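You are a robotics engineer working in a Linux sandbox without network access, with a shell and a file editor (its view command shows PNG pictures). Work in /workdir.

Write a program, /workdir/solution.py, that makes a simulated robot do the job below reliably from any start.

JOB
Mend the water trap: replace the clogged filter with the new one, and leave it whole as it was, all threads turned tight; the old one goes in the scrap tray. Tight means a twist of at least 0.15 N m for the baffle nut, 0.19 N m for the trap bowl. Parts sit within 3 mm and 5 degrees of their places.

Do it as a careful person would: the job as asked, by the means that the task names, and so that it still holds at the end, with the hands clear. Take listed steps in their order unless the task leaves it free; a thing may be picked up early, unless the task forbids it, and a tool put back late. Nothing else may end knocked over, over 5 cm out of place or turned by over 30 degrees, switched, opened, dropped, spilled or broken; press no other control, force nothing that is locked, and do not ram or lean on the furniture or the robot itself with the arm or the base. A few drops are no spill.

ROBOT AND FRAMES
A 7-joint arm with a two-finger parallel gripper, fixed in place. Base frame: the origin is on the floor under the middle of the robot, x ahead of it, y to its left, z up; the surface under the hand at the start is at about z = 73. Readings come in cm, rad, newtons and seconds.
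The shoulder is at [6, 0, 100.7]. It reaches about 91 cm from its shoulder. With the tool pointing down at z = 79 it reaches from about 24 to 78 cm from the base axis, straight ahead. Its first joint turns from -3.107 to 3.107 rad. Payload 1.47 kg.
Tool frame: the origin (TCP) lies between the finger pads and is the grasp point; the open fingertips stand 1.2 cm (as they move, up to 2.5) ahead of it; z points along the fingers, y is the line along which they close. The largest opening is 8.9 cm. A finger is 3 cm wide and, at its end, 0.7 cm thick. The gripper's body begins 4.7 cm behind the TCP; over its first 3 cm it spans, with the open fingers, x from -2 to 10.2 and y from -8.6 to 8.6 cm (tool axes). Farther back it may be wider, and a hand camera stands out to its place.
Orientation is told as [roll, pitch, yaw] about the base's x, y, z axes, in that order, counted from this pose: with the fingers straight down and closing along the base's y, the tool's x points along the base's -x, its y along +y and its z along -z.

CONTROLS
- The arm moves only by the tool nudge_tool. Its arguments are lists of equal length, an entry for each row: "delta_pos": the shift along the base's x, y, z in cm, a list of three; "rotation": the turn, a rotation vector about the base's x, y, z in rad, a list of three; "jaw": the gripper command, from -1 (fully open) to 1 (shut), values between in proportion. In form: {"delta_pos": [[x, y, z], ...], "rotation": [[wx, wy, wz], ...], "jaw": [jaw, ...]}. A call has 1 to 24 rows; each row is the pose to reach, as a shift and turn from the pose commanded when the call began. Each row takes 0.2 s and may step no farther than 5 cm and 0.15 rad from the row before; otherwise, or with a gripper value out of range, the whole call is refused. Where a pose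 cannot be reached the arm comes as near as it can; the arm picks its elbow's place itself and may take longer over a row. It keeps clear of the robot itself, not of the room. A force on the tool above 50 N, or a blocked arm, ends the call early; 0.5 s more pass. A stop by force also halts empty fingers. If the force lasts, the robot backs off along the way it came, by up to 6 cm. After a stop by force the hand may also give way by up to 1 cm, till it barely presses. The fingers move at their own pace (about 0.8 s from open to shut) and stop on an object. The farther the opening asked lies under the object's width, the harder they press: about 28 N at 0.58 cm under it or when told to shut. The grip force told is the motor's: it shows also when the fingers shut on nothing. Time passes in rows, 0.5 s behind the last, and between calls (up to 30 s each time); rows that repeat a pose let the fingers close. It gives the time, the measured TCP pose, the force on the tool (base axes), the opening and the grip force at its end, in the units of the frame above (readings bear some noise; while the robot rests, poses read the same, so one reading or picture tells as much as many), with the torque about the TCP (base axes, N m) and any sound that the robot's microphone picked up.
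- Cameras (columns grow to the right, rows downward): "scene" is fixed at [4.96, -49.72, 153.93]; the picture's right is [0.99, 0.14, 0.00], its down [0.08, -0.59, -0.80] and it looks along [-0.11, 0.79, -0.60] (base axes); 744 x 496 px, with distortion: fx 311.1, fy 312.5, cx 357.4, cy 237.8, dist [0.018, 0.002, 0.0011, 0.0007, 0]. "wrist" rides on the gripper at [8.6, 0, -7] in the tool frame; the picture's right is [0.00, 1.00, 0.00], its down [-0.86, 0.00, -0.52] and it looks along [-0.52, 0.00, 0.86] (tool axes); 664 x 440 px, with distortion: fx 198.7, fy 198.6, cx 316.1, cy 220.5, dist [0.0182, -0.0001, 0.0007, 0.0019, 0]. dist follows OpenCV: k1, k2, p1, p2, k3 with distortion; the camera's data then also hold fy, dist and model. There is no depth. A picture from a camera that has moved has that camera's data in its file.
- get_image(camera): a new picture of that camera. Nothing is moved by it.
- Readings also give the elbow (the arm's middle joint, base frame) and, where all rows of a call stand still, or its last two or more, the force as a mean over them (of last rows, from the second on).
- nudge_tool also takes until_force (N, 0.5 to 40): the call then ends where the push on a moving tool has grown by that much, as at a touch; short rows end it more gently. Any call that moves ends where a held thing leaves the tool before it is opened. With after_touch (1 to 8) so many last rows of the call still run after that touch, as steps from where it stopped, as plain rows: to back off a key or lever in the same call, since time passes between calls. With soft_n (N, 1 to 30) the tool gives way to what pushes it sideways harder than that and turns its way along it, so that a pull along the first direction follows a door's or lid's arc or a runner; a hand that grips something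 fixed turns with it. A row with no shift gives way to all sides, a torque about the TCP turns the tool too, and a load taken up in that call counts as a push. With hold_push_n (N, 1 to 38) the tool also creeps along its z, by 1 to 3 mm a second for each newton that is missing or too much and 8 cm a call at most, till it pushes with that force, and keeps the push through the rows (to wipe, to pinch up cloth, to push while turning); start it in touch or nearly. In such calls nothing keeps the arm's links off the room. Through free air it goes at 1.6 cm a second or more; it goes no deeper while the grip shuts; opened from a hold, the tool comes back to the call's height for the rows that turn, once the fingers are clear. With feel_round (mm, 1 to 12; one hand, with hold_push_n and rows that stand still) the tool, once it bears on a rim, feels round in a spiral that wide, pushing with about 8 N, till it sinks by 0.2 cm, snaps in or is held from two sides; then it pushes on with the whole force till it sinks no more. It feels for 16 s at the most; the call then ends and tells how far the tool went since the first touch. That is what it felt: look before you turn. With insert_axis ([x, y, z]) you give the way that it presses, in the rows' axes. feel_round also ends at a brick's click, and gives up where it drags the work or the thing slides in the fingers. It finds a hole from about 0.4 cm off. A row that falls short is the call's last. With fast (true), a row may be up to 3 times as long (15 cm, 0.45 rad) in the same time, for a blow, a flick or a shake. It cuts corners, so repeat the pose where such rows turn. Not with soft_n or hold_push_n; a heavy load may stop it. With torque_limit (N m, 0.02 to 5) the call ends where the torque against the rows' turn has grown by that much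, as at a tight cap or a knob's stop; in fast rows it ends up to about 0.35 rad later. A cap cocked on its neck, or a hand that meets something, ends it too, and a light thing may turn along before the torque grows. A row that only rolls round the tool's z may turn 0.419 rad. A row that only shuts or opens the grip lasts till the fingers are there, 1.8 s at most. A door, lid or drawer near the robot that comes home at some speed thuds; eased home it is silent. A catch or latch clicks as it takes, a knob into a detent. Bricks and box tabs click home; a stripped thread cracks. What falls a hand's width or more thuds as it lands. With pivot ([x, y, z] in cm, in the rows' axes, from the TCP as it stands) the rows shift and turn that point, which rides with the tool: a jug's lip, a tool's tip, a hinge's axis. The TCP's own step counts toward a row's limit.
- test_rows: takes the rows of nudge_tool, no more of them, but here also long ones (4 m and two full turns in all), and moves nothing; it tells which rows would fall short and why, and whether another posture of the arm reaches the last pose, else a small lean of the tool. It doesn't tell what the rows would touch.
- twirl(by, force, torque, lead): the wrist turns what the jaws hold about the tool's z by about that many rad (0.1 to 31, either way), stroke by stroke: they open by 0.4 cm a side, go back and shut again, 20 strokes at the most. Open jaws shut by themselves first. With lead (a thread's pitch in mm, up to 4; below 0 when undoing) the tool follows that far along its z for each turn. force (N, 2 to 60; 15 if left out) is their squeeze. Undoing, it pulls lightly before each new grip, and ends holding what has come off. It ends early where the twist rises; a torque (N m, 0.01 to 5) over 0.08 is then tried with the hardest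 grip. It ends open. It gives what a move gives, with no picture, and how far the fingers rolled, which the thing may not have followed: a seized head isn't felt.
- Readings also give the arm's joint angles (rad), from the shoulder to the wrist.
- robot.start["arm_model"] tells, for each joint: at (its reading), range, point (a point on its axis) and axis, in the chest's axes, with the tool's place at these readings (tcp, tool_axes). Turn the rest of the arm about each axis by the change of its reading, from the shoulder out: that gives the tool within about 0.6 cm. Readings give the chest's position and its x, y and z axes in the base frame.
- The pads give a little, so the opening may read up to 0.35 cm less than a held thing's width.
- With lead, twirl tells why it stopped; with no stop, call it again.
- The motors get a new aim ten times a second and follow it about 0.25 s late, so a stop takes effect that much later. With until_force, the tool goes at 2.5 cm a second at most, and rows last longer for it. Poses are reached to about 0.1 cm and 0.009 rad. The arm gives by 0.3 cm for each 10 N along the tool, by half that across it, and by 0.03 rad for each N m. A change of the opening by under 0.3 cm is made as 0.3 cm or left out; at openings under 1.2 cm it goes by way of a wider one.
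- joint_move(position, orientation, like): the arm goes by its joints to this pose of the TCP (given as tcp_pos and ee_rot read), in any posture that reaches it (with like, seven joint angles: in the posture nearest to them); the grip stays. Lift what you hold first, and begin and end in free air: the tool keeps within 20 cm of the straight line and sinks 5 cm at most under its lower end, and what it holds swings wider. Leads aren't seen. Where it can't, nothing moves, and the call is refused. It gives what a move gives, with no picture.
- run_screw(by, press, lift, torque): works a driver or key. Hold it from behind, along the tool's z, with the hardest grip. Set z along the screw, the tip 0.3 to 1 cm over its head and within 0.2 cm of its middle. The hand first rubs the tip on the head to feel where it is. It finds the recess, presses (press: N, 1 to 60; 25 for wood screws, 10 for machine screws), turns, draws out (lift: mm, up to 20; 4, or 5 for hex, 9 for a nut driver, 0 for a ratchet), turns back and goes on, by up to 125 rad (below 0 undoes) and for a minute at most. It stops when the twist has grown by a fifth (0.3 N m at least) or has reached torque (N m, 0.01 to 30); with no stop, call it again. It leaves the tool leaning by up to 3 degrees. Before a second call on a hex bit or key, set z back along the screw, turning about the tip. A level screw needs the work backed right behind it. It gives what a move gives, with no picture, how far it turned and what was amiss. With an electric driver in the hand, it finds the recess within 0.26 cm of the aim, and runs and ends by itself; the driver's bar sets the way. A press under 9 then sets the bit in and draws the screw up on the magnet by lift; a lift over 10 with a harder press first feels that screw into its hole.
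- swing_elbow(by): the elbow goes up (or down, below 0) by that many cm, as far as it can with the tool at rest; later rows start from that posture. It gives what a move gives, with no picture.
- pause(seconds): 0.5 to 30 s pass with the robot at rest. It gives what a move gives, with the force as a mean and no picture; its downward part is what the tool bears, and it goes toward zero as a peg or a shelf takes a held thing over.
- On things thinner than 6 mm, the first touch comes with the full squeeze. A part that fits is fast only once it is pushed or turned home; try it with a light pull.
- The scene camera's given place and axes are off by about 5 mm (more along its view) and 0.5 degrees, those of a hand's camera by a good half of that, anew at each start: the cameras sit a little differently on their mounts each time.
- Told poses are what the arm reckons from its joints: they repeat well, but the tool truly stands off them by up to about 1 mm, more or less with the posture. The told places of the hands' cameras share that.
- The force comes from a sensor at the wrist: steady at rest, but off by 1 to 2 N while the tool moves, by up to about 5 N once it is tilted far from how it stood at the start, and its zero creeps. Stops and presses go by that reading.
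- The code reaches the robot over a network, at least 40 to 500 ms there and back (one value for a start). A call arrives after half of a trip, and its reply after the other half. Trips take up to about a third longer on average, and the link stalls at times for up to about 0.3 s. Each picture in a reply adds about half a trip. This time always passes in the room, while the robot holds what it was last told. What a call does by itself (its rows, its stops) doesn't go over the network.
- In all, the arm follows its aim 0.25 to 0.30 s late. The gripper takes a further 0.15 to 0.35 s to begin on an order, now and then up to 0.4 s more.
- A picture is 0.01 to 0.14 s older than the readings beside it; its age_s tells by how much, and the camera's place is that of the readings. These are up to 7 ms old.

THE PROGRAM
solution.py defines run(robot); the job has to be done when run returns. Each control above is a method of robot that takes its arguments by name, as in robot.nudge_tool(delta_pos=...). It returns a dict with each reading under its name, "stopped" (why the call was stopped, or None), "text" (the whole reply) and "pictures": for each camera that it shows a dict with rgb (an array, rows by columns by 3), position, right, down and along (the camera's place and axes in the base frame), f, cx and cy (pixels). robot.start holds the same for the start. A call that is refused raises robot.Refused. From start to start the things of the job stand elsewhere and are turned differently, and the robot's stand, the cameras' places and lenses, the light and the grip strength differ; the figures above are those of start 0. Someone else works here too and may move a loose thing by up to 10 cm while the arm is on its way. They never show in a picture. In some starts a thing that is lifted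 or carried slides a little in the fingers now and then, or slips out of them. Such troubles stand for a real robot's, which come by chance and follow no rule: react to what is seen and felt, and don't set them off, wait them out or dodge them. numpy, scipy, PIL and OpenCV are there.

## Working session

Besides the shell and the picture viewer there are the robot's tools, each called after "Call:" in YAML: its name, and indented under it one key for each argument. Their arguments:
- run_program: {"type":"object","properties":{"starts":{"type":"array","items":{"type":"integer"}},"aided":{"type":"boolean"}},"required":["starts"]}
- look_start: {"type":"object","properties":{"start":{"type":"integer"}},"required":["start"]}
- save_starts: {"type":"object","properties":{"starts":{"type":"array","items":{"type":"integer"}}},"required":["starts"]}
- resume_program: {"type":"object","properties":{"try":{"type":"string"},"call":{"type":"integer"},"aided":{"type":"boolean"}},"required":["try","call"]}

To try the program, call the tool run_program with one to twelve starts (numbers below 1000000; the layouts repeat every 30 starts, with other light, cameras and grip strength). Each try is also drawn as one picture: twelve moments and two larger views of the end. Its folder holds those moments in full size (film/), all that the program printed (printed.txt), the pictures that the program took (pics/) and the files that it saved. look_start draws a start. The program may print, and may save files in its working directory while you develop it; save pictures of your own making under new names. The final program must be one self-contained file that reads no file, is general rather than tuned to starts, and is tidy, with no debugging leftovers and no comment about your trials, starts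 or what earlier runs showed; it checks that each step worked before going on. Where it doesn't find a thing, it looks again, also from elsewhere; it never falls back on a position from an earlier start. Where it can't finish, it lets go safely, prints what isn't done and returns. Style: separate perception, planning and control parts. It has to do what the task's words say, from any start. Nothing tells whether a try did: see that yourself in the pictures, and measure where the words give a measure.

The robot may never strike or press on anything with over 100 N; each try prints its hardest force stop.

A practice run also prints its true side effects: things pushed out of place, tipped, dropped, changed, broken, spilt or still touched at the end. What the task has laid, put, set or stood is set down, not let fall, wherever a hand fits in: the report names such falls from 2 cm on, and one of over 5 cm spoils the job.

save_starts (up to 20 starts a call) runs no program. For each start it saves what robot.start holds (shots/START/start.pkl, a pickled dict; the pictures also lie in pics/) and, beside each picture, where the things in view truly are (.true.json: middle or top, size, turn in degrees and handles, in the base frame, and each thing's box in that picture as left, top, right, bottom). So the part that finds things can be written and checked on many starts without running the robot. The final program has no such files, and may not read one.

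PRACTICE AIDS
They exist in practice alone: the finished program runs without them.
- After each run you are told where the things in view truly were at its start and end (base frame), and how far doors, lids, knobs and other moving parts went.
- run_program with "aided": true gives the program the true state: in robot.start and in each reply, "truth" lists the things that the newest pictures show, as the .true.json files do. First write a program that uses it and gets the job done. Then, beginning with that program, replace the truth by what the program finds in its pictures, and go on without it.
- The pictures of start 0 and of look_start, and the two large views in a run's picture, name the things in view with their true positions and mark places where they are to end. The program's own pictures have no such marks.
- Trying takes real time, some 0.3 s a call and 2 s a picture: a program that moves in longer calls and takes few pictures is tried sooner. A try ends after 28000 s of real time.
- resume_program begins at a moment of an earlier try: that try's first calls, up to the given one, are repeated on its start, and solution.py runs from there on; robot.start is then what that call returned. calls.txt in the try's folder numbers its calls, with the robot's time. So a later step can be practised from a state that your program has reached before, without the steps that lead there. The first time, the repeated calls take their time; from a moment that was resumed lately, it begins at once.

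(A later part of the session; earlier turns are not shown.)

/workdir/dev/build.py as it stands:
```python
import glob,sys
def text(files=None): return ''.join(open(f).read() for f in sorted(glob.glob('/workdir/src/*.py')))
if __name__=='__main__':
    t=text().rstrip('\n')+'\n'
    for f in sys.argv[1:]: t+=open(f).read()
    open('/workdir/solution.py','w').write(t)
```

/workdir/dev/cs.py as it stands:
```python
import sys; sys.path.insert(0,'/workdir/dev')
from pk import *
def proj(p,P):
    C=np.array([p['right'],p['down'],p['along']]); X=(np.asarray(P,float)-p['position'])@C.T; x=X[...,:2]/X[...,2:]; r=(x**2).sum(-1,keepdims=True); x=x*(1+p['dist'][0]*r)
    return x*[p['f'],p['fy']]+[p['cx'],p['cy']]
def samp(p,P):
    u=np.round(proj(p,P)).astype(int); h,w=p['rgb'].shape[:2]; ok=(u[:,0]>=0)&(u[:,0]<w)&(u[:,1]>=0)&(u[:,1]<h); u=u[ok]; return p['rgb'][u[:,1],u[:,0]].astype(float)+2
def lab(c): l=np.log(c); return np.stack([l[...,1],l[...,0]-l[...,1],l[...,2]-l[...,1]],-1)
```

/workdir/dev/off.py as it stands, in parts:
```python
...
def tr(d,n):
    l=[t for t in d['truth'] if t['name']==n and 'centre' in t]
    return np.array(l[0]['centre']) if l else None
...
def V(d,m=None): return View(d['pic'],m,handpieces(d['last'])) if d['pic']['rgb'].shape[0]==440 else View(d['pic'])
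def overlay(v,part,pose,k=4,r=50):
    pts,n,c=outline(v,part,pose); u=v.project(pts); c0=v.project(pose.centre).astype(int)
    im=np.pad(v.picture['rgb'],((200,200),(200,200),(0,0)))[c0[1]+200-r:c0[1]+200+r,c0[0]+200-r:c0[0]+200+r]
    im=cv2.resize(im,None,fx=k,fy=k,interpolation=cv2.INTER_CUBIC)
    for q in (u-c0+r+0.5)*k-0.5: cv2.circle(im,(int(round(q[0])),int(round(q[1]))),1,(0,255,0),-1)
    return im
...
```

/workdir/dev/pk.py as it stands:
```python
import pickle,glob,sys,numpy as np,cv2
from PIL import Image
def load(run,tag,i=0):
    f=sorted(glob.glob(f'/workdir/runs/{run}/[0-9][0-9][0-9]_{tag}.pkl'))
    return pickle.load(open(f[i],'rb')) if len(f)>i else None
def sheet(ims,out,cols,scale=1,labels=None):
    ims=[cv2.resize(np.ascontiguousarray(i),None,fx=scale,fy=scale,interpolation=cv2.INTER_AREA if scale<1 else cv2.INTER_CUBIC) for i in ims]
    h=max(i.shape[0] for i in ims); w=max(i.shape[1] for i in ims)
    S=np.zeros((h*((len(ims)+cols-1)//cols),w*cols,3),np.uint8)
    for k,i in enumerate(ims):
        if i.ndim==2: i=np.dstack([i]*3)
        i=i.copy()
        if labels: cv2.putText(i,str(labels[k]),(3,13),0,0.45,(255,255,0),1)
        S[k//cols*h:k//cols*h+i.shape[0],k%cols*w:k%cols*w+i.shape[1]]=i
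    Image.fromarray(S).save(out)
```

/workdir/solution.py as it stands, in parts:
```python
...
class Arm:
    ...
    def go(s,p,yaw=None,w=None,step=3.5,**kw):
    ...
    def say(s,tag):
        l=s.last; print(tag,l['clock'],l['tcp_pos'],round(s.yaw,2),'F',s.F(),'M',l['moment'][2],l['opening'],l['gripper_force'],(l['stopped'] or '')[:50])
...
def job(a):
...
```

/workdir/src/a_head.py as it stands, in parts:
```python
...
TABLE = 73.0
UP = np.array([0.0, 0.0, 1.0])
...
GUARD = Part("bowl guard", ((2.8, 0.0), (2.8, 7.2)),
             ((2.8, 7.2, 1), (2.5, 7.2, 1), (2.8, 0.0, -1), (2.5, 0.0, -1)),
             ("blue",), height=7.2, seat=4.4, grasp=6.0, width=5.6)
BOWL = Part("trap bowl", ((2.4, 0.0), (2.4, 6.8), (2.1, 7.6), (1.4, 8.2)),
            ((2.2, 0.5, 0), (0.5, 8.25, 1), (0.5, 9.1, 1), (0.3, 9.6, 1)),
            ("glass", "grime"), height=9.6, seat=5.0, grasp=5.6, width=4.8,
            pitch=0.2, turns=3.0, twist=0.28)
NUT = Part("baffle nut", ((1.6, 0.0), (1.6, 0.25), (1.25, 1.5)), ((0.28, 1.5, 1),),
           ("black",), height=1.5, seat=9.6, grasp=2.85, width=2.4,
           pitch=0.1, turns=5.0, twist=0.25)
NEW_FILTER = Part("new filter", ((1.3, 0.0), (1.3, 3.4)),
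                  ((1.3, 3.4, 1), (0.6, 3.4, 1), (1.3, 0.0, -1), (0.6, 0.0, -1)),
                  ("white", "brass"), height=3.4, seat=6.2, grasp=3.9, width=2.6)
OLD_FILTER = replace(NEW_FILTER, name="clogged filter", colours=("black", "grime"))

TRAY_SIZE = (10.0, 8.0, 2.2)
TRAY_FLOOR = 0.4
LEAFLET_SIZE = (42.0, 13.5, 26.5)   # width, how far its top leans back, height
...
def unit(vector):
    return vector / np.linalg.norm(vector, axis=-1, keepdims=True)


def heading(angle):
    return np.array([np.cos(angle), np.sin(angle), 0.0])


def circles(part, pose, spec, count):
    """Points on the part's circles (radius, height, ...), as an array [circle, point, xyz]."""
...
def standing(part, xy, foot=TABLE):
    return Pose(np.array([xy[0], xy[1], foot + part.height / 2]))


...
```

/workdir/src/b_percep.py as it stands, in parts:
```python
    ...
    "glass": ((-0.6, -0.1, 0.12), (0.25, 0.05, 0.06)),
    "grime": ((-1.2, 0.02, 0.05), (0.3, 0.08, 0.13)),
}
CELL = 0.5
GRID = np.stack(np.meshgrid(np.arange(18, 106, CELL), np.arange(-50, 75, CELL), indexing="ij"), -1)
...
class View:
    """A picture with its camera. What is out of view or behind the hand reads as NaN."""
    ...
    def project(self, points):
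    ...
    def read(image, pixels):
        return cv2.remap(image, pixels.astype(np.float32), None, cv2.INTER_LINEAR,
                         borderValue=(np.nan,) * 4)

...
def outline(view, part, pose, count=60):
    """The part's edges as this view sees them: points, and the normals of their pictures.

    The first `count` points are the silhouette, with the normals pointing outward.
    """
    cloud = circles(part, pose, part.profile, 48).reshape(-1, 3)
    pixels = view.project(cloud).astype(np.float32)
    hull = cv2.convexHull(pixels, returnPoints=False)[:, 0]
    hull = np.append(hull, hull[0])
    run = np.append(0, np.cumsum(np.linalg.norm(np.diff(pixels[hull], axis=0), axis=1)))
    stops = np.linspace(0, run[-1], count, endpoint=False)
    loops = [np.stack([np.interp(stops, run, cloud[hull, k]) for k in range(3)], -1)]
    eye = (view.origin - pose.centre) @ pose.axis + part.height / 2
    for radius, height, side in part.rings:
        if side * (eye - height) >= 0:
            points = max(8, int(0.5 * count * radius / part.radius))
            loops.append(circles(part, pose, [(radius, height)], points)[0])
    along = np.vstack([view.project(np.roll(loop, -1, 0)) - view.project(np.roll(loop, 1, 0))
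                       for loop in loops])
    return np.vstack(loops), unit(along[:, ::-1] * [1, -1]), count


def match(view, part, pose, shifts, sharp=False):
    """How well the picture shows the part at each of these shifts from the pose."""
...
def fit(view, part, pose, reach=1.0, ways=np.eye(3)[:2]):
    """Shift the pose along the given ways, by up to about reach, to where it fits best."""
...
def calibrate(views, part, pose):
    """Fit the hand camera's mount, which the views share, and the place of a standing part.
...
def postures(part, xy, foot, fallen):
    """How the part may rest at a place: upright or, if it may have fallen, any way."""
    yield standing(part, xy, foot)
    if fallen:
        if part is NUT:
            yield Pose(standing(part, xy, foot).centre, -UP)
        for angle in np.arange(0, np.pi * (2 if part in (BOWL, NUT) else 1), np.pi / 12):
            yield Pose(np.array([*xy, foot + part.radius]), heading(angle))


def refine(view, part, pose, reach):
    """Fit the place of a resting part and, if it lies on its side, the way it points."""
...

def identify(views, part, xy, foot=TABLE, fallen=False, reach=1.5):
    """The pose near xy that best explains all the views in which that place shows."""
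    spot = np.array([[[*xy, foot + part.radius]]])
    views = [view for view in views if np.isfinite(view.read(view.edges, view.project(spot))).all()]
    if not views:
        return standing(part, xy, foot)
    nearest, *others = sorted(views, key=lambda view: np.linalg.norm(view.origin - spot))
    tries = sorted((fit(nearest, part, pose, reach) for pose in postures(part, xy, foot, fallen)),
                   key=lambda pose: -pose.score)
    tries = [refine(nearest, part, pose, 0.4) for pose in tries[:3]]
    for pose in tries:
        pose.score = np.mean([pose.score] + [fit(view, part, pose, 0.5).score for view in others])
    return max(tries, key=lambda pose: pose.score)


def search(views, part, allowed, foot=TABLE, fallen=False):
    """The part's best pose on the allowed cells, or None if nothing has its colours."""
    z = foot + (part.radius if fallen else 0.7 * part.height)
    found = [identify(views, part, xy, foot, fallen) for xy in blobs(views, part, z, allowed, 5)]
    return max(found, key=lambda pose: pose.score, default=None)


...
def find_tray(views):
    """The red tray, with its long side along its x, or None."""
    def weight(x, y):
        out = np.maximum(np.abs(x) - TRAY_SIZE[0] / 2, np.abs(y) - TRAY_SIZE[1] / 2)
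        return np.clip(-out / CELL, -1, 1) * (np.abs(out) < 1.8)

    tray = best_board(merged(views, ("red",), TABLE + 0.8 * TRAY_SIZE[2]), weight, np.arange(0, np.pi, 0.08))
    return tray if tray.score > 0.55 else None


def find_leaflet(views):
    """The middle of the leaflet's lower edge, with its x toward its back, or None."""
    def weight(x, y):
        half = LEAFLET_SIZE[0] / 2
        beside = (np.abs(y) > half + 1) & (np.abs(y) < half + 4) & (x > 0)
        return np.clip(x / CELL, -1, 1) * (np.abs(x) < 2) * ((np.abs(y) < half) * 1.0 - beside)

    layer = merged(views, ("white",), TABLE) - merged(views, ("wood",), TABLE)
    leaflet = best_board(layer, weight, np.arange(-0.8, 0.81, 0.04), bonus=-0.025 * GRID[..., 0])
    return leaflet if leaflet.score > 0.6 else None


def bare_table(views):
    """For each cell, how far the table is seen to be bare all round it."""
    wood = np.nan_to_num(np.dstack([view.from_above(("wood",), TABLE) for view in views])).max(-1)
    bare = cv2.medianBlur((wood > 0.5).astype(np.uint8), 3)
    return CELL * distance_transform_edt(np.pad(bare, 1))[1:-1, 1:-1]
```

```bash
cd /workdir; cat > dev/t4.py <<'E'
exec(open('/workdir/dev/off.py').read())
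M=pickle.load(open('/workdir/dev/M.pkl','rb')); ims=[]
for r in [0,1,2,5,8,10,11,18]:
    run=f'013_start{r}'; m=np.zeros(6)
    ds=[load(run,'cal',i) for i in range(3)]
    vs=[V(d,m) for d in ds]; c=tr(ds[0],'bowl guard')
    p,w=calibrate(vs,GUARD,standing(GUARD,c[:2],77.4)); o=[]
    for part,tag in[(GUARD,'done'),(BOWL,'bowl_top'),(BOWL,'bowl_done'),(NUT,'nut_top'),(NUT,'nut_done'),(OLD_FILTER,'old_top'),(NEW_FILTER,'new_seated'),(NUT,'new_seated'),(NEW_FILTER,'old_top'),(NUT,'old_top'),(BOWL,'nut_top'),(GUARD,'bowl_top')]:
        d=load(run,tag); v=V(d,m); q=standing(part,p.centre,73+part.seat); f=fit(v,part,q,1.0,UP[None])
        o.append(f'{f.centre[2]-q.centre[2]:+.2f}/{f.score:.2f}/{match(v,part,f,np.zeros((1,3)),True)[0]:.1f}')
        if r==5 and len(ims)<7: ims.append(overlay(v,part,f,3,55))
    d=load(run,'clogged filter_parked'); v=V(d,m); c2=tr(d,'clogged filter'); f=fit(v,OLD_FILTER,standing(OLD_FILTER,c2,73.4)); o.append(f'tray {f.centre[:2]-c2[:2]} {f.score:.2f}')
    if r==5: ims.append(overlay(v,OLD_FILTER,f,6,27))
    print(r,(p.centre-c)[:2],*o)
    if r in(5,1):
      for tag in('new_seated','new filter_find'):
        v=V(load(run,tag),m); im=cv2.resize(v.picture['rgb'],None,fx=3,fy=3,interpolation=cv2.INTER_CUBIC); a=np.linspace(0,6.283,60)
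        for k,(rr,h) in enumerate([(6.4,.8),(5.2,3),(3.8,4.4),(2.1,6),(.6,10.1)]):
            for u in v.project(np.c_[p.centre[0]+rr*np.cos(a),p.centre[1]+rr*np.sin(a),0*a+73+h])*3+1: cv2.circle(im,tuple(u.astype(int).tolist()),1,[(0,255,0),(255,0,0),(0,255,255)][k%3],-1)
        u=(v.project(np.array([*p.centre[:2],77]))*3).astype(int); ims.append(im[u[1]-165:u[1]+165,u[0]-165:u[0]+165])
sheet(ims,'/workdir/dev/v.png',6)
E
python3 dev/t4.py
```

```text
0 [ 0.02 -0.13] +0.19/0.73/1.1 +0.04/0.52/0.9 +0.12/0.59/1.0 +0.06/0.64/1.6 +0.06/0.69/1.6 -0.02/0.49/1.4 +0.15/0.68/1.3 -1.25/0.02/1.0 -1.28/0.19/1.0 -1.31/0.06/1.0 +0.02/0.18/0.6 -1.19/0.01/0.7 tray [ 0.19 -0.13] 0.40
1 [-0.07  0.12] -0.19/0.83/1.0 -0.15/0.49/0.9 -0.06/0.48/0.8 +0.02/0.67/1.2 -0.14/0.86/1.4 -0.19/0.59/1.2 +0.02/0.54/1.1 -1.48/0.02/0.9 -1.48/0.18/0.8 -1.48/0.12/1.0 -0.23/0.03/0.5 -1.15/0.01/0.6 tray [-0.06  0.16] 0.47
2 [ 0.09 -0.03] +0.19/0.76/1.0 +0.35/0.47/0.8 +0.35/0.46/0.8 +0.27/0.48/1.3 +0.19/0.82/1.5 +0.02/0.60/1.2 +0.18/0.54/1.0 -1.25/0.02/0.9 -1.14/0.13/0.8 -1.36/0.23/1.0 +0.07/0.04/0.5 -1.12/0.04/0.6 tray [ 0.02 -0.1 ] 0.51
5 [-0.11  0.05] -0.03/0.75/0.9 -0.13/0.46/0.9 -0.08/0.45/0.9 -0.06/0.76/1.3 -0.11/0.81/1.4 -0.12/0.48/1.2 +0.19/0.61/1.1 -1.42/0.03/0.9 -1.48/0.20/0.9 -1.48/0.06/1.0 +0.22/0.12/0.4 -1.19/0.01/0.7 tray [ 1.06 -0.15] 0.32
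8 [-0.1  0. ] -0.06/0.83/1.0 -0.04/0.47/0.9 -0.06/0.47/0.9 +0.10/0.74/1.3 -0.06/0.83/1.6 -0.19/0.53/1.2 +0.19/0.61/1.1 -1.43/0.02/1.0 -1.48/0.18/0.9 -1.44/0.19/1.0 +0.46/0.08/0.5 -1.19/0.04/0.7 tray [-0.08 -0.02] 0.39
10 [0.06 0.01] +0.03/0.80/1.0 -0.03/0.52/0.8 -0.03/0.56/0.8 +0.02/0.71/1.3 -0.06/0.83/1.4 -0.16/0.60/1.2 +0.07/0.51/1.1 -1.37/0.02/0.9 -1.48/0.19/0.8 -1.48/0.09/1.0 +0.60/0.14/0.7 -1.43/0.02/0.6 tray [0.03 0.06] 0.39
11 [-0.  -0.1] -0.16/0.82/1.0 +0.02/0.46/0.9 -0.06/0.45/0.9 +0.02/0.58/1.2 -0.13/0.84/1.4 -0.19/0.51/1.2 -0.19/0.65/1.2 -1.48/0.02/0.9 -1.47/0.17/0.8 -1.48/0.18/1.0 +0.38/0.06/0.4 -1.26/0.05/0.7 tray [ 0.02 -0.14] 0.49
18 [-0.04  0.01] -0.01/0.74/0.9 -0.23/0.42/0.8 -0.31/0.42/0.8 -0.15/0.73/1.2 -0.19/0.78/1.2 -0.31/0.51/1.0 -0.10/0.59/1.1 +1.48/0.03/0.5 -1.48/0.20/0.8 +0.26/0.02/0.6 -0.15/0.05/0.5 -0.85/0.02/0.6 tray [0.02 0.04] 0.39
```

View /workdir/dev/v.png

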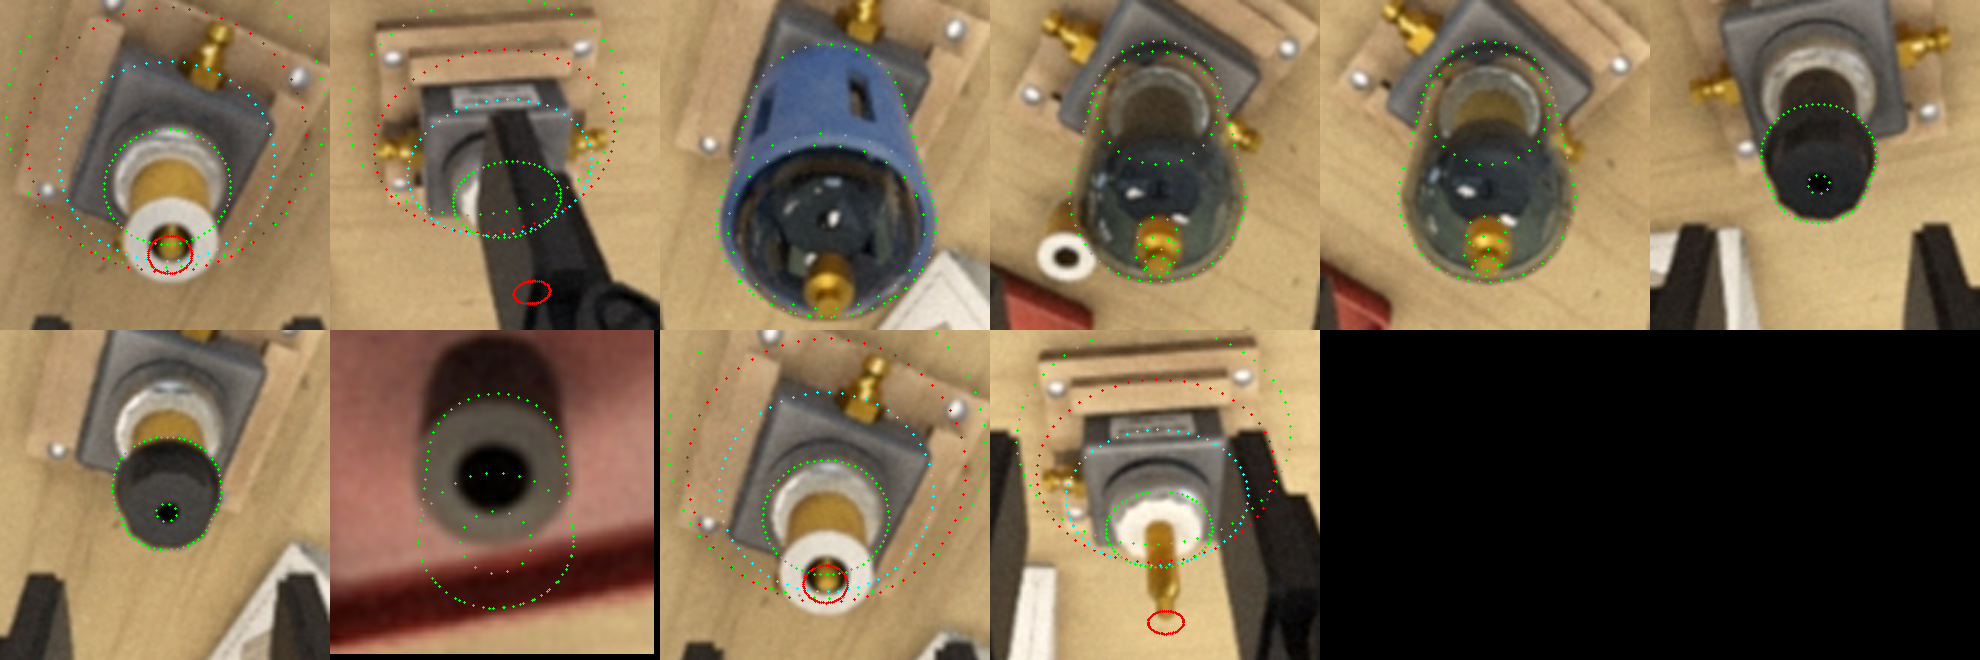

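```bash
cd /workdir; ls src; python3 - <<'E'
exec(open('/workdir/dev/off.py').read())
from cs import samp,lab
G=np.stack(np.meshgrid(np.arange(28,60,1.),np.arange(-10,50,1.),[73.]),-1).reshape(-1,3)
def ring(c,r,z,near=None):
    a=np.linspace(0,6.28,24) if near is None else np.arctan2(*(near[:2]-c[:2])[::-1])+np.linspace(-.8,.8,12)
    return np.c_[c[0]+r*np.cos(a),c[1]+r*np.sin(a),0*a+z]
for r in [0,1,2,4,5,8,10,11,18]:
    o=[]
    for tag,f in [('clogged filter_parked',lambda c,e:ring(c,.95,76.8)),('clogged filter_parked',lambda c,e:ring(c,1.3,75.1,e)),('old_top',lambda c,e:ring(c,.95,82.6)),('old_top',lambda c,e:ring(c,1.3,81,e)),('clogged filter_parked',lambda c,e:ring(c,2.6,73.4,e))]:
        d=load(f'013_start{r}',tag); p=d['pic']; t=np.median(lab(samp(p,G)),0); o.append(np.median(lab(samp(p,f(tr(d,'clogged filter'),np.array(p['position'])))),0)-t)
    print(r,*o)
E
```

```text
a_head.py
b_percep.py
0 [-0.78 -0.03  0.16] [-2.3   0.55  0.08] [-0.63 -0.02  0.17] [-1.46  0.08  0.05] [-0.94  0.5   0.15]
1 [-0.75  0.05  0.19] [-1.76  0.2   0.22] [-0.83 -0.01  0.05] [-1.1   0.03  0.15] [-1.01  0.38  0.19]
2 [-0.78 -0.07  0.21] [-1.89  0.2   0.26] [-0.73 -0.06  0.2 ] [-0.99  0.02  0.15] [-1.05  0.37  0.22]
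4 [-0.74 -0.06  0.22] [-1.63  0.18  0.18] [-0.8  -0.05  0.19] [-1.04  0.03  0.15] [-1.19  0.42  0.23]
5 [-0.68 -0.01  0.17] [-2.04  0.31  0.15] [-0.67 -0.02  0.13] [-1.28  0.05  0.1 ] [-0.86  0.35  0.17]
8 [-0.73  0.09  0.2 ] [-1.85  0.27  0.09] [-0.71  0.01  0.03] [-1.13  0.07  0.04] [-1.01  0.33  0.2 ]
10 [-0.64 -0.07  0.21] [-2.09  0.3   0.25] [-0.81 -0.05  0.17] [-1.25  0.01  0.14] [-0.96  0.4   0.2 ]
11 [-0.71 -0.06  0.2 ] [-1.81  0.19  0.3 ] [-0.71 -0.06  0.18] [-1.27 -0.02  0.17] [-0.92  0.37  0.18]
18 [-0.73 -0.05  0.18] [-1.83  0.26  0.23] [-0.77 -0.02  0.15] [-1.18  0.02  0.13] [-0.98  0.37  0.18]
```

```bash
cd /workdir; python3 - <<'E'
a=open('src/a_head.py').read()
a=a.replace('colours=("black", "grime"))','colours=("black", "glass", "grime", "rust"))')
a=a.replace('''TRAY_SIZE =''','''# The bare trap on its cradle, as (radius, height) circles that enclose it however it is turned.
TRAP_BODY = ((6.4, 0.8), (5.2, 2.0), (5.2, 3.2), (3.8, 4.4), (2.1, 6.0), (0.6, 8.0), (0.5, 10.1))
TRAY_SIZE =''')
open('src/a_head.py','w').write(a)
b=open('src/b_percep.py').read()
b=b.replace('''    "grime": ((-1.2, 0.02, 0.05), (0.3, 0.08, 0.13)),
''','''    "grime": ((-1.1, 0.02, 0.1), (0.3, 0.07, 0.1)),
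    "rust": ((-1.9, 0.27, 0.2), (0.3, 0.12, 0.12)),
''')
i=b.index('def identify'); j=b.index('def search')
b=b[:i]+'''def identify(views, part, xy, foot=TABLE, fallen=False, reach=1.5):
    """The pose near xy that best explains the views; where two show it, both have a say."""
    spot = np.array([[[xy[0], xy[1], foot + part.radius]]])
    views = [view for view in views if np.isfinite(view.read(view.edges, view.project(spot))).all()]
    tries = [(fit(view, part, pose, reach), view)
             for view in views for pose in postures(part, xy, foot, fallen)]
    best = standing(part, xy, foot)
    for pose, view in sorted(tries, key=lambda pair: -pair[0].score)[:3]:
        pose = refine(view, part, pose, 0.4)
        others = [fit(other, part, pose, 0.6).score for other in views if other is not view]
        pose.score = (pose.score + max(others, default=pose.score)) / 2
        best = max(best, pose, key=lambda p: p.score)
    return best


'''+b[j:]
b=b.replace("tray.score > 0.55","tray.score > 0.4").replace("bonus=-0.025 * GRID[..., 0])","bonus=-0.025 * np.abs(GRID[..., 0] - 65))").replace("leaflet.score > 0.6","leaflet.score > 0.9")
b=b.replace("np.array([*xy, foot + part.radius])","np.array([xy[0], xy[1], foot + part.radius])")
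b=b.replace('''    return np.vstack(loops), unit(along[:, ::-1] * [1, -1]), count''','''    return np.vstack(loops), unit(along[:, ::-1] * [1, -1] + 1e-9), count''')
open('src/b_percep.py','w').write(b)
E
cat > src/c_plan.py <<'E'

# ======================================================================================
# Planning
# ======================================================================================

FULL_OPENING = 8.9
TRAVEL = TABLE + 18.4    # at this height of the TCP the fingers pass over the whole trap
STROKE = 0.75 * np.pi    # a multiple of the nut's eighth, so that the jaws meet its flats again
FLIP = np.array([-1.0, 1.0, -1.0])


class Trouble(Exception):
    """A step did not work."""


class Slipped(Trouble):
    """The held part has left the fingers."""


@dataclass(frozen=True)
class Hand:
    """A pose of the tool. A positive tilt swings the fingers away from the camera's side."""
    xyz: np.ndarray
    yaw: float
    tilt: float = 0.0

    @property
    def rotation(self):
        return Rotation.from_euler("xyz", [0.0, -self.tilt, self.yaw])

    def world(self, local):
        return self.rotation.apply(np.asarray(local) * FLIP) + self.xyz

    def local(self, points):
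        return self.rotation.inv().apply(points - self.xyz) * FLIP

    def shifted(self, shift):
        return replace(self, xyz=self.xyz + shift)

    def at_height(self, z):
        return self.shifted((z - self.xyz[2]) * UP)

    def toward(self, other, share):
        return Hand(self.xyz + share * (other.xyz - self.xyz), self.yaw + share * (other.yaw - self.yaw),
                    self.tilt + share * (other.tilt - self.tilt))


@dataclass(frozen=True)
class Hold:
    """How a part sits in the jaws: its foot in the tool frame, and the tilt that keeps it upright."""
    part: Part
    foot: np.ndarray
    tilt: float = 0.0

    def hand_for(self, foot, yaw):
        return Hand(foot - Hand(np.zeros(3), yaw, self.tilt).world(self.foot), yaw, self.tilt)


def upright_hold(part, tilt=0.0):
    """The usual hold; when tilted, the hand pivots about the middle of the fingertips' pads."""
    pad = Hand(np.zeros(3), 0.0, tilt)
    foot = pad.world([0, 0, 1.3]) - (part.grasp - 1.3 + abs(tilt)) * UP
    return Hold(part, pad.local(foot), tilt)


def fingertip(opening):
    """How far the fingertips stand ahead of the TCP."""
    return np.interp(opening, [0, 2.6, 4.8, 5.6, 7.0, 8.9], [2.38, 2.47, 2.28, 2.16, 1.83, 1.22])


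def hand_balls(opening):
    """Balls (x, y, z, radius) in the tool frame that enclose the hand and the wrist."""
    half, tip = opening / 2, fingertip(opening)
    side = [(x, half + 0.35, tip - back, 0.4) for x in (-1.15, -0.4, 0.4, 1.15) for back in (0.35, 1.1)]
    side += [(x, half + 0.7, tip - back, 0.8) for x in (-0.8, 0.8) for back in (2.0, 3.0, 4.0)]
    side += [(0, half + 2.0, tip - 5.5, 1.7), (0, half / 2 + 4.6, -6.2, 1.9),
             (0, 1.2, -6.8, 2.1), (0, 3.8, -6.8, 2.1), (0, 2.5, -9.5, 3.5), (0, 1.5, -13, 4.3)]
    middle = [(0, 0, -18, 5.0), (0, 0, -24, 6.0), (9.4, 0, -8.2, 2.3), (6.5, 0, -10.5, 1.3),
              (-5, 0, -12, 2.6)]
    return np.vstack([side, np.multiply(side, [1, -1, 1, 1]), middle])


def hand_blocks(hand, opening):
    """The corners of the blocks that hide part of the hand camera's picture."""
    half, tip = opening / 2, fingertip(opening) + 0.2
    blocks = [[(x, y, z) for y in (-7, 7) for x, z in ((-2.2, -4.5), (2.2, -4.5), (3.5, -7))]]
    for side in (-1, 1):
        finger = ((half - 0.15, tip), (half + 1.1, tip), (half - 0.15, tip - 4), (half + 2.0, tip - 4))
        knuckle = ((half, tip - 3.6), (half + 2.4, tip - 3.6), (min(half, 1.5), -5), (half + 4.5, -5))
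        blocks += [[(x, side * y, z) for x in (-1.7, 1.7) for y, z in corners]
                   for corners in (finger, knuckle)]
    return [hand.world(block) for block in blocks]


def part_points(part, pose):
    radii, heights = np.transpose(part.profile + ((0.0, part.height + 1e-3),))
    levels = np.arange(0, part.height + 0.01, part.height / 8)
    return circles(part, pose, zip(np.interp(levels, heights, radii), levels), 24).reshape(-1, 3)


class Bench:
    """What is known of the table and the things on it, and where the hand can go."""

    def __init__(self, shoulder):
        self.shoulder = shoulder
        self.trap = None     # (x, y) of its axis
        self.tray = None
        self.leaflet = None
        self.bare = np.zeros(GRID.shape[:2])
        self.poses = {}      # the parts that are not in the hand
        self.fitted = set()  # those of them that sit on the trap

    def seat(self, part):
        return np.array([*self.trap, TABLE + part.seat])

    def bearing(self, xy):
        return np.arctan2(xy[1] - self.shoulder[1], xy[0] - self.shoulder[0])

    def yaws(self, xy):
        """The turns of the hand that the last joint allows over a place."""
        return self.bearing(xy) - np.arange(0.3, 5.9, np.pi / 20)

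    def reachable(self, hand):
        flange = hand.world([0, 0, -24.7]) - self.shoulder
        along = unit(hand.world([0, 0, 1]) - hand.xyz)
        wrist = flange - 7.6 * unit(flange - (flange @ along) * along)
        return np.linalg.norm(wrist) < 64.3 and np.linalg.norm((hand.xyz - self.shoulder)[:2]) > 22

    def obstacles(self, but=None):
        """A search tree over points on everything that stands on the table, but one part."""
        ring = np.array([heading(angle) for angle in np.arange(0, 2 * np.pi, 0.1)])
        points = [[*self.trap, TABLE + height] + radius * ring for radius, height in TRAP_BODY]
        points += [part_points(part, pose) for part, pose in self.poses.items() if part is not but]
        if self.tray:
            rim = ring / np.abs(ring).max(1, keepdims=True) * TRAY_SIZE / 2
            points += [self.tray.world(rim + height * UP) for height in (1.0, TRAY_SIZE[2])]
        if self.leaflet:
            width, lean, height = LEAFLET_SIZE
            points.append(self.leaflet.world([(up * lean, y, up * height) for up in np.linspace(0, 1, 30)
                                              for y in np.arange(-width / 2 - 1, width / 2 + 1.1)]))
        return cKDTree(np.vstack(points))

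    @staticmethod
    def room(obstacles, hands, opening, hold=None):
        """The least gap between the things and the hand, with what it holds, at these poses."""
        balls = hand_balls(opening)
        if hold:
            upright = Hand(np.zeros(3), 0.0, hold.tilt)
            foot = upright.world(hold.foot)
            held = upright.local(part_points(hold.part, standing(hold.part, foot, foot[2])))
            balls = np.vstack([balls, np.pad(held[::3], ((0, 0), (0, 1)))])
        centres = np.array([hand.world(balls[:, :3]) for hand in hands])
        gaps = obstacles.query(centres, distance_upper_bound=10)[0]
        over_table = centres[..., 2] - TABLE + 1.2
        return (np.minimum(gaps, over_table) - balls[:, 3]).min()

    def best_hand(self, hands, opening, but, liked_yaw):
        """Of these poses, one that is in reach and can be come at from above with room to spare."""
        obstacles = self.obstacles(but)
        rated = []
        for hand in hands:
            if self.reachable(hand) and self.reachable(hand.at_height(max(hand.xyz[2], TRAVEL - 2))):
                room = self.room(obstacles, [hand.shifted(up * UP) for up in (0, 1.5, 4, 8)], opening)
                cost = 2 * abs(hand.tilt) + 0.15 * abs(hand.yaw - liked_yaw) - 2 * np.sqrt(np.clip(room, 0, 1.5))
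                if room > 0:
                    rated.append((cost, hand))
        if not rated:
            raise Trouble("there is no room for the hand")
        return min(rated, key=lambda pair: pair[0])[1]

    def grasp(self, part, liked_yaw):
        """The hand's pose for taking a part that stands upright."""
        foot = self.poses[part].centre - part.height / 2 * UP
        holds = [upright_hold(part, tilt) for tilt in (0, 0.1, 0.2, 0.3, 0.4, 0.5, -0.1, -0.2, -0.3, -0.4, -0.5)]
        hands = [hold.hand_for(foot, yaw) for hold in holds for yaw in self.yaws(foot)]
        return self.best_hand(hands, open_for(part), part, liked_yaw)

    def placing(self, hold, foot, liked_yaw):
        """The hand's pose for standing the held part with its foot at a place."""
        hands = [hold.hand_for(foot, yaw) for yaw in (liked_yaw, *self.yaws(foot))]
        return self.best_hand(hands, open_for(hold.part), None, liked_yaw)

    def crossing_height(self, start, goal, opening, hold):
        """The lowest height of the TCP at which the straight way between two poses is clear."""
        obstacles = self.obstacles()
        steps = 2 + int(np.linalg.norm((goal.xyz - start.xyz)[:2]) + 8 * abs(goal.yaw - start.yaw))
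        way = [start.toward(goal, share) for share in np.linspace(0, 1, steps)]
        for z in np.arange(max(start.xyz[2], goal.xyz[2]), TABLE + 36, 0.4):
            if self.room(obstacles, [hand.at_height(z) for hand in way], opening, hold) > 1.6:
                return z
        raise Trouble("there is no clear way across the table")

    def free_spot(self, shunned=()):
        """A bare place near the trap, with room all round it for the hand."""
        def distance(xy):
            return np.linalg.norm(GRID - xy[:2], axis=-1)

        others = [pose.centre for pose in self.poses.values()] + [self.trap, *shunned]
        if self.tray:
            others.append(self.tray.xy)
        room = np.min([distance(xy) for xy in others] + [self.bare + 5], axis=0)
        out = distance(self.shoulder)
        cost = distance(self.trap) + 0.3 * out + 8 * np.maximum(14.5 - room, 0)
        cost[(out < 30) | (out > 62) | (self.bare < 4)] = np.inf
        if np.isinf(cost.min()):
            raise Trouble("there is no free place on the table")
        return np.append(GRID[np.unravel_index(np.argmin(cost), cost.shape)], TABLE)

    def may_hold(self, part):
        """The cells where a loose part can be: in reach, and not under anything else."""
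        allowed = (np.linalg.norm(GRID - self.shoulder[:2], axis=-1) < 88) & (GRID[..., 0] > 21)
        allowed &= np.linalg.norm(GRID - self.trap, axis=-1) > 4.5
        for other, pose in self.poses.items():
            if other is not part:
                allowed &= np.linalg.norm(GRID - pose.centre[:2], axis=-1) > other.radius + 0.5
        return allowed

    def in_tray(self, xy, margin=0.0):
        local = Rotation.from_euler("z", -self.tray.yaw).apply([*(xy[:2] - self.tray.xy), 0])
        return bool(np.all(np.abs(local[:2]) < np.array(TRAY_SIZE[:2]) / 2 - margin))


def open_for(part):
    return part.width + 1.6

E
cat > src/d_ctrl.py <<'E'

# ======================================================================================
# Control
# ======================================================================================

class Arm:
    """Moves the hand, keeps its readings, and notices a blocked move or a lost part."""

    def __init__(self, robot):
        self.robot = robot
        self.mount = np.zeros(6)
        self.hand = Hand(np.zeros(3), 0.0)
        self.asked = FULL_OPENING
        self.hold = None
        self.heard = ""
        self.note(robot.start)

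    def note(self, reply):
        _, pitch, yaw = reply["ee_rot"]
        yaw = self.hand.yaw + (yaw - self.hand.yaw + np.pi) % (2 * np.pi) - np.pi
        self.hand = Hand(np.array(reply["tcp_pos"], float), yaw, -pitch)
        self.rotation = Rotation.from_euler("xyz", reply["ee_rot"])
        self.opening = reply["opening"]
        self.force = np.array(reply.get("mean force", reply["ft_force"]), float)
        self.twist = reply["moment"][2]
        self.stopped = reply["stopped"] or ""
        self.heard += "".join(line for line in reply["text"].splitlines() if line.startswith("heard"))

    def send(self, rows, **limits):
        """Run rows of (shift, turn) with the present jaw order. True if a limit ended them."""
        jaw = float(np.clip(1 - 2 * self.asked / FULL_OPENING, -1, 1))
        self.note(self.robot.nudge_tool(delta_pos=[np.asarray(shift, float).tolist() for shift, _ in rows],
                                        rotation=[np.asarray(turn, float).tolist() for _, turn in rows],
                                        jaw=[jaw] * len(rows), **limits))
        if self.hold and ("left the tool" in self.stopped or self.opening < 0.4 * self.hold.part.width):
            part, self.hold = self.hold.part, None
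            raise Slipped(f"the {part.name} slipped out of the fingers")
        if "passed its limit" in self.stopped or "blocked" in self.stopped:
            raise Trouble("the hand met something")
        return bool(self.stopped)

    def move(self, goal, step=3.0, touch=None):
        """Go straight to a pose; with touch, only until so much force is met. True if it was."""
        while True:
            start = self.hand
            lean = (start.rotation * self.rotation.inv()).as_rotvec()
            turn = np.hypot(goal.yaw - start.yaw, goal.tilt - start.tilt)
            count = int(max(np.linalg.norm(goal.xyz - start.xyz) / step, turn / 0.12)) + 1
            shares = [(i + 1) / count for i in range(count)]
            if not touch:
                shares.insert(-1, 1 - 0.25 / count)
            rows = []
            for share in shares[:24]:
                hand = start.toward(goal, share)
                turned = hand.rotation * start.rotation.inv() * Rotation.from_rotvec(lean * share)
                rows.append((hand.xyz - start.xyz, turned.as_rotvec()))
            touched = self.send(rows, **({"until_force": touch} if touch else {}))
            if touched or len(shares) <= 24:
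                return touched
            if np.linalg.norm(self.hand.xyz - start.xyz) < 0.1 and abs(self.hand.yaw - start.yaw) < 0.1:
                raise Trouble("the arm does not get on")

    def settle(self, goal):
        """Go to a pose in free air, and take out what the joints fall short by."""
        for _ in range(3):
            if np.linalg.norm(goal.xyz - self.hand.xyz) < 0.04 and abs(goal.yaw - self.hand.yaw) < 0.02:
                break
            self.move(goal)
        if np.linalg.norm(goal.xyz - self.hand.xyz) > 0.4:
            raise Trouble("the hand cannot get there")

    def nudge(self, shift):
        self.send([(shift, (0, 0, 0))] * 3)

    def roll(self, angle, rise, step, then=None, **limits):
        """Turn about the upright and rise as a thread does; then, if asked, shift and hold still."""
        count = int(np.ceil(abs(angle) / step))
        rows = [(rise * (i + 1) / count * UP, angle * (i + 1) / count * UP) for i in range(count)]
        if then is not None:
            rows += [((rise + then) * UP, angle * UP)] * 4
        return self.send(rows, **limits)

    def jaws(self, opening):
        self.hold = None
        self.asked = opening
        self.send([((0, 0, 0), (0, 0, 0))] * 2)

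    def rest(self, seconds=0.5):
        self.note(self.robot.pause(seconds=seconds))

    def unfold(self, goal, bearing):
        """Go by the joints to a pose, in the posture that leaves the last joint its full travel."""
        reply = self.robot.joint_move(position=goal.xyz.tolist(), orientation=[0.0, 0.0, float(goal.yaw)],
                                      like=[float(bearing), 0.0, 0.0, 1.8, 0.0, 1.3, float(bearing - goal.yaw - np.pi)])
        self.hand = goal
        self.note(reply)

    def look(self):
        picture = self.robot.get_image(camera="wrist")["pictures"]["wrist"]
        return View(picture, self.mount, hand_blocks(self.hand, self.opening))

E
cat > src/e_job.py <<'E'

class Repair:
    """The steps of the job. Each looks or feels whether it worked before the next begins."""

    SURE = 0.33   # the least score at which a part counts as seen
    TRIES = 4

    def __init__(self, robot):
        self.arm = Arm(robot)
        start = robot.start
        self.bench = Bench(np.add(start["chest position"], start["arm_model"]["point"][1]))
        self.first_views = [View(start["pictures"]["scene"]),
                            View(start["pictures"]["wrist"], self.arm.mount,
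                                 hand_blocks(self.arm.hand, self.arm.opening))]
        self.levels = {}   # how high each part was seen to sit before it was taken off

    def steps(self):
        yield "find the trap, the tray and the new filter", self.survey
        for part in (GUARD, BOWL, NUT):
            yield f"take off the {part.name}", lambda part=part: self.persist(part, self.park)
        yield "put the clogged filter in the scrap tray", lambda: self.persist(OLD_FILTER, self.scrap)
        for part in (NEW_FILTER, NUT, BOWL, GUARD):
            yield f"fit the {part.name}", lambda part=part: self.persist(part, self.refit)
        yield "check the scrap tray", lambda: self.persist(OLD_FILTER, self.scrap)

    def persist(self, part, step):
        """Do a step with a part; if it goes wrong, free the hand, find the part and begin again."""
        for tries_left in reversed(range(self.TRIES)):
            try:
                return step(part)
            except Trouble as trouble:
                if not tries_left:
                    raise
                print(f"trying again: {trouble}")
                self.recover(part)

    # ---- getting about ----

    def over_trap(self, turn=np.pi / 2, z=TRAVEL):
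        """The hand over the trap, turned by so much from having its camera toward the robot."""
        return Hand(np.array([*self.bench.trap, z]), self.bench.bearing(self.bench.trap) - turn)

    def travel(self, goal):
        """Go up as far as needed, across, and down to a pose in free air."""
        arm = self.arm
        z = self.bench.crossing_height(arm.hand, goal, arm.opening, arm.hold)
        if z > arm.hand.xyz[2] + 0.2:
            arm.move(arm.hand.at_height(z), step=2.0)
        arm.move(goal.at_height(z))
        if z > goal.xyz[2] + 0.2:
            arm.move(goal)

    def lookout(self, xy, z, turn=0.4):
        """A pose at about this height from which the camera has a place in full view."""
        bearing = self.bench.bearing(xy)
        hand = Hand(np.array([xy[0], xy[1], z]), bearing - turn)
        if np.linalg.norm((hand.xyz - self.bench.shoulder)[:2]) < 30:
            return hand.shifted(10 * heading(bearing))
        while not self.bench.reachable(hand):
            hand = replace(hand.shifted(-heading(bearing)), tilt=min(hand.tilt + 0.02, 0.2))
        return hand

    def lookouts(self):
        """Poses from which, between them, the whole of the table's middle shows."""
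        return [self.lookout(self.bench.trap + shift, TABLE + 29, turn) for shift, turn in (
            ((-20, 0), 0.4), ((-6, 0), 2.9), ((-18, 24), 0.4), ((-22, -24), 0.4), ((-6, 14), 1.5))]

    # ---- finding things ----

    def survey(self):
        arm, bench = self.arm, self.bench
        on_table = (GRID[..., 0] > 30) & (GRID[..., 0] < 92)
        guess = search(self.first_views, GUARD, on_table, TABLE + GUARD.seat)
        lanes = [np.clip(guess.centre[1], -25, 35)] if guess else []
        for y in lanes + [12.0, -15.0, 35.0]:
            bearing = bench.bearing((46, y))
            arm.unfold(Hand(np.array([46, y, TABLE + 32]), bearing - 0.4), bearing)
            views = [arm.look()]
            arm.move(Hand(np.array([56, y, TABLE + 29]), bearing - 0.3, 0.15))
            views.append(arm.look())
            guard = search(views, GUARD, on_table, TABLE + GUARD.seat)
            if guard and guard.score > self.SURE and self.measure_trap(guard, views):
                break
            arm.move(arm.hand.at_height(TABLE + 22).shifted(-8 * heading(bearing)))
        else:
            raise Trouble("the trap is nowhere to be seen")
        bench.leaflet = find_leaflet(views[:2]) or find_leaflet(views)
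        bench.bare = bare_table(views)
        self.find_tray(views[:2])
        self.find(NEW_FILTER, views)

    def measure_trap(self, guard, views):
        """Look at the guard closely with three turns of the hand. True if it is the real one."""
        arm, bench = self.arm, self.bench
        bench.trap = guard.centre[:2]
        bench.leaflet = find_leaflet(views)
        bench.poses = {GUARD: guard, BOWL: standing(BOWL, bench.trap, TABLE + BOWL.seat)}
        for turn in (0.6, 0.6 + STROKE / 2, 0.6 + STROKE):
            hand = self.over_trap(turn).shifted(-2.5 * heading(bench.bearing(bench.trap)))
            self.travel(hand)
            views.append(arm.look())
        guard, worst = calibrate(views[-3:], GUARD, guard)
        if guard.score < 0.45 or worst > 1.5:
            arm.mount[:] = 0
            return False
        bench.trap = guard.centre[:2]
        for part in (GUARD, BOWL, NUT, OLD_FILTER):
            self.mark_fitted(part)
        return True

    def find_tray(self, views):
        for hand in [None] + self.lookouts():
            if hand:
                self.travel(hand)
                views = [self.arm.look()]
            tray = find_tray(views)
            if tray:
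                self.bench.tray = tray
                return
        raise Trouble("the scrap tray is nowhere to be seen")

    def find(self, part, views, fallen=False):
        """Search these views for a loose part, and then views from elsewhere."""
        bench = self.bench
        bench.poses.pop(part, None)
        allowed = bench.may_hold(part)
        for hand in [None] + self.lookouts():
            if hand:
                self.travel(hand)
                views = [self.arm.look()]
            pose = search(views, part, allowed, fallen=fallen)
            if pose and pose.score > self.SURE:
                bench.poses[part] = pose
                return
        raise Trouble(f"the {part.name} is nowhere to be seen")

    def sight(self, part, reach=1.0):
        """Measure a loose part anew from where the hand is. True if it is about where it was."""
        view, old = self.arm.look(), self.bench.poses[part]
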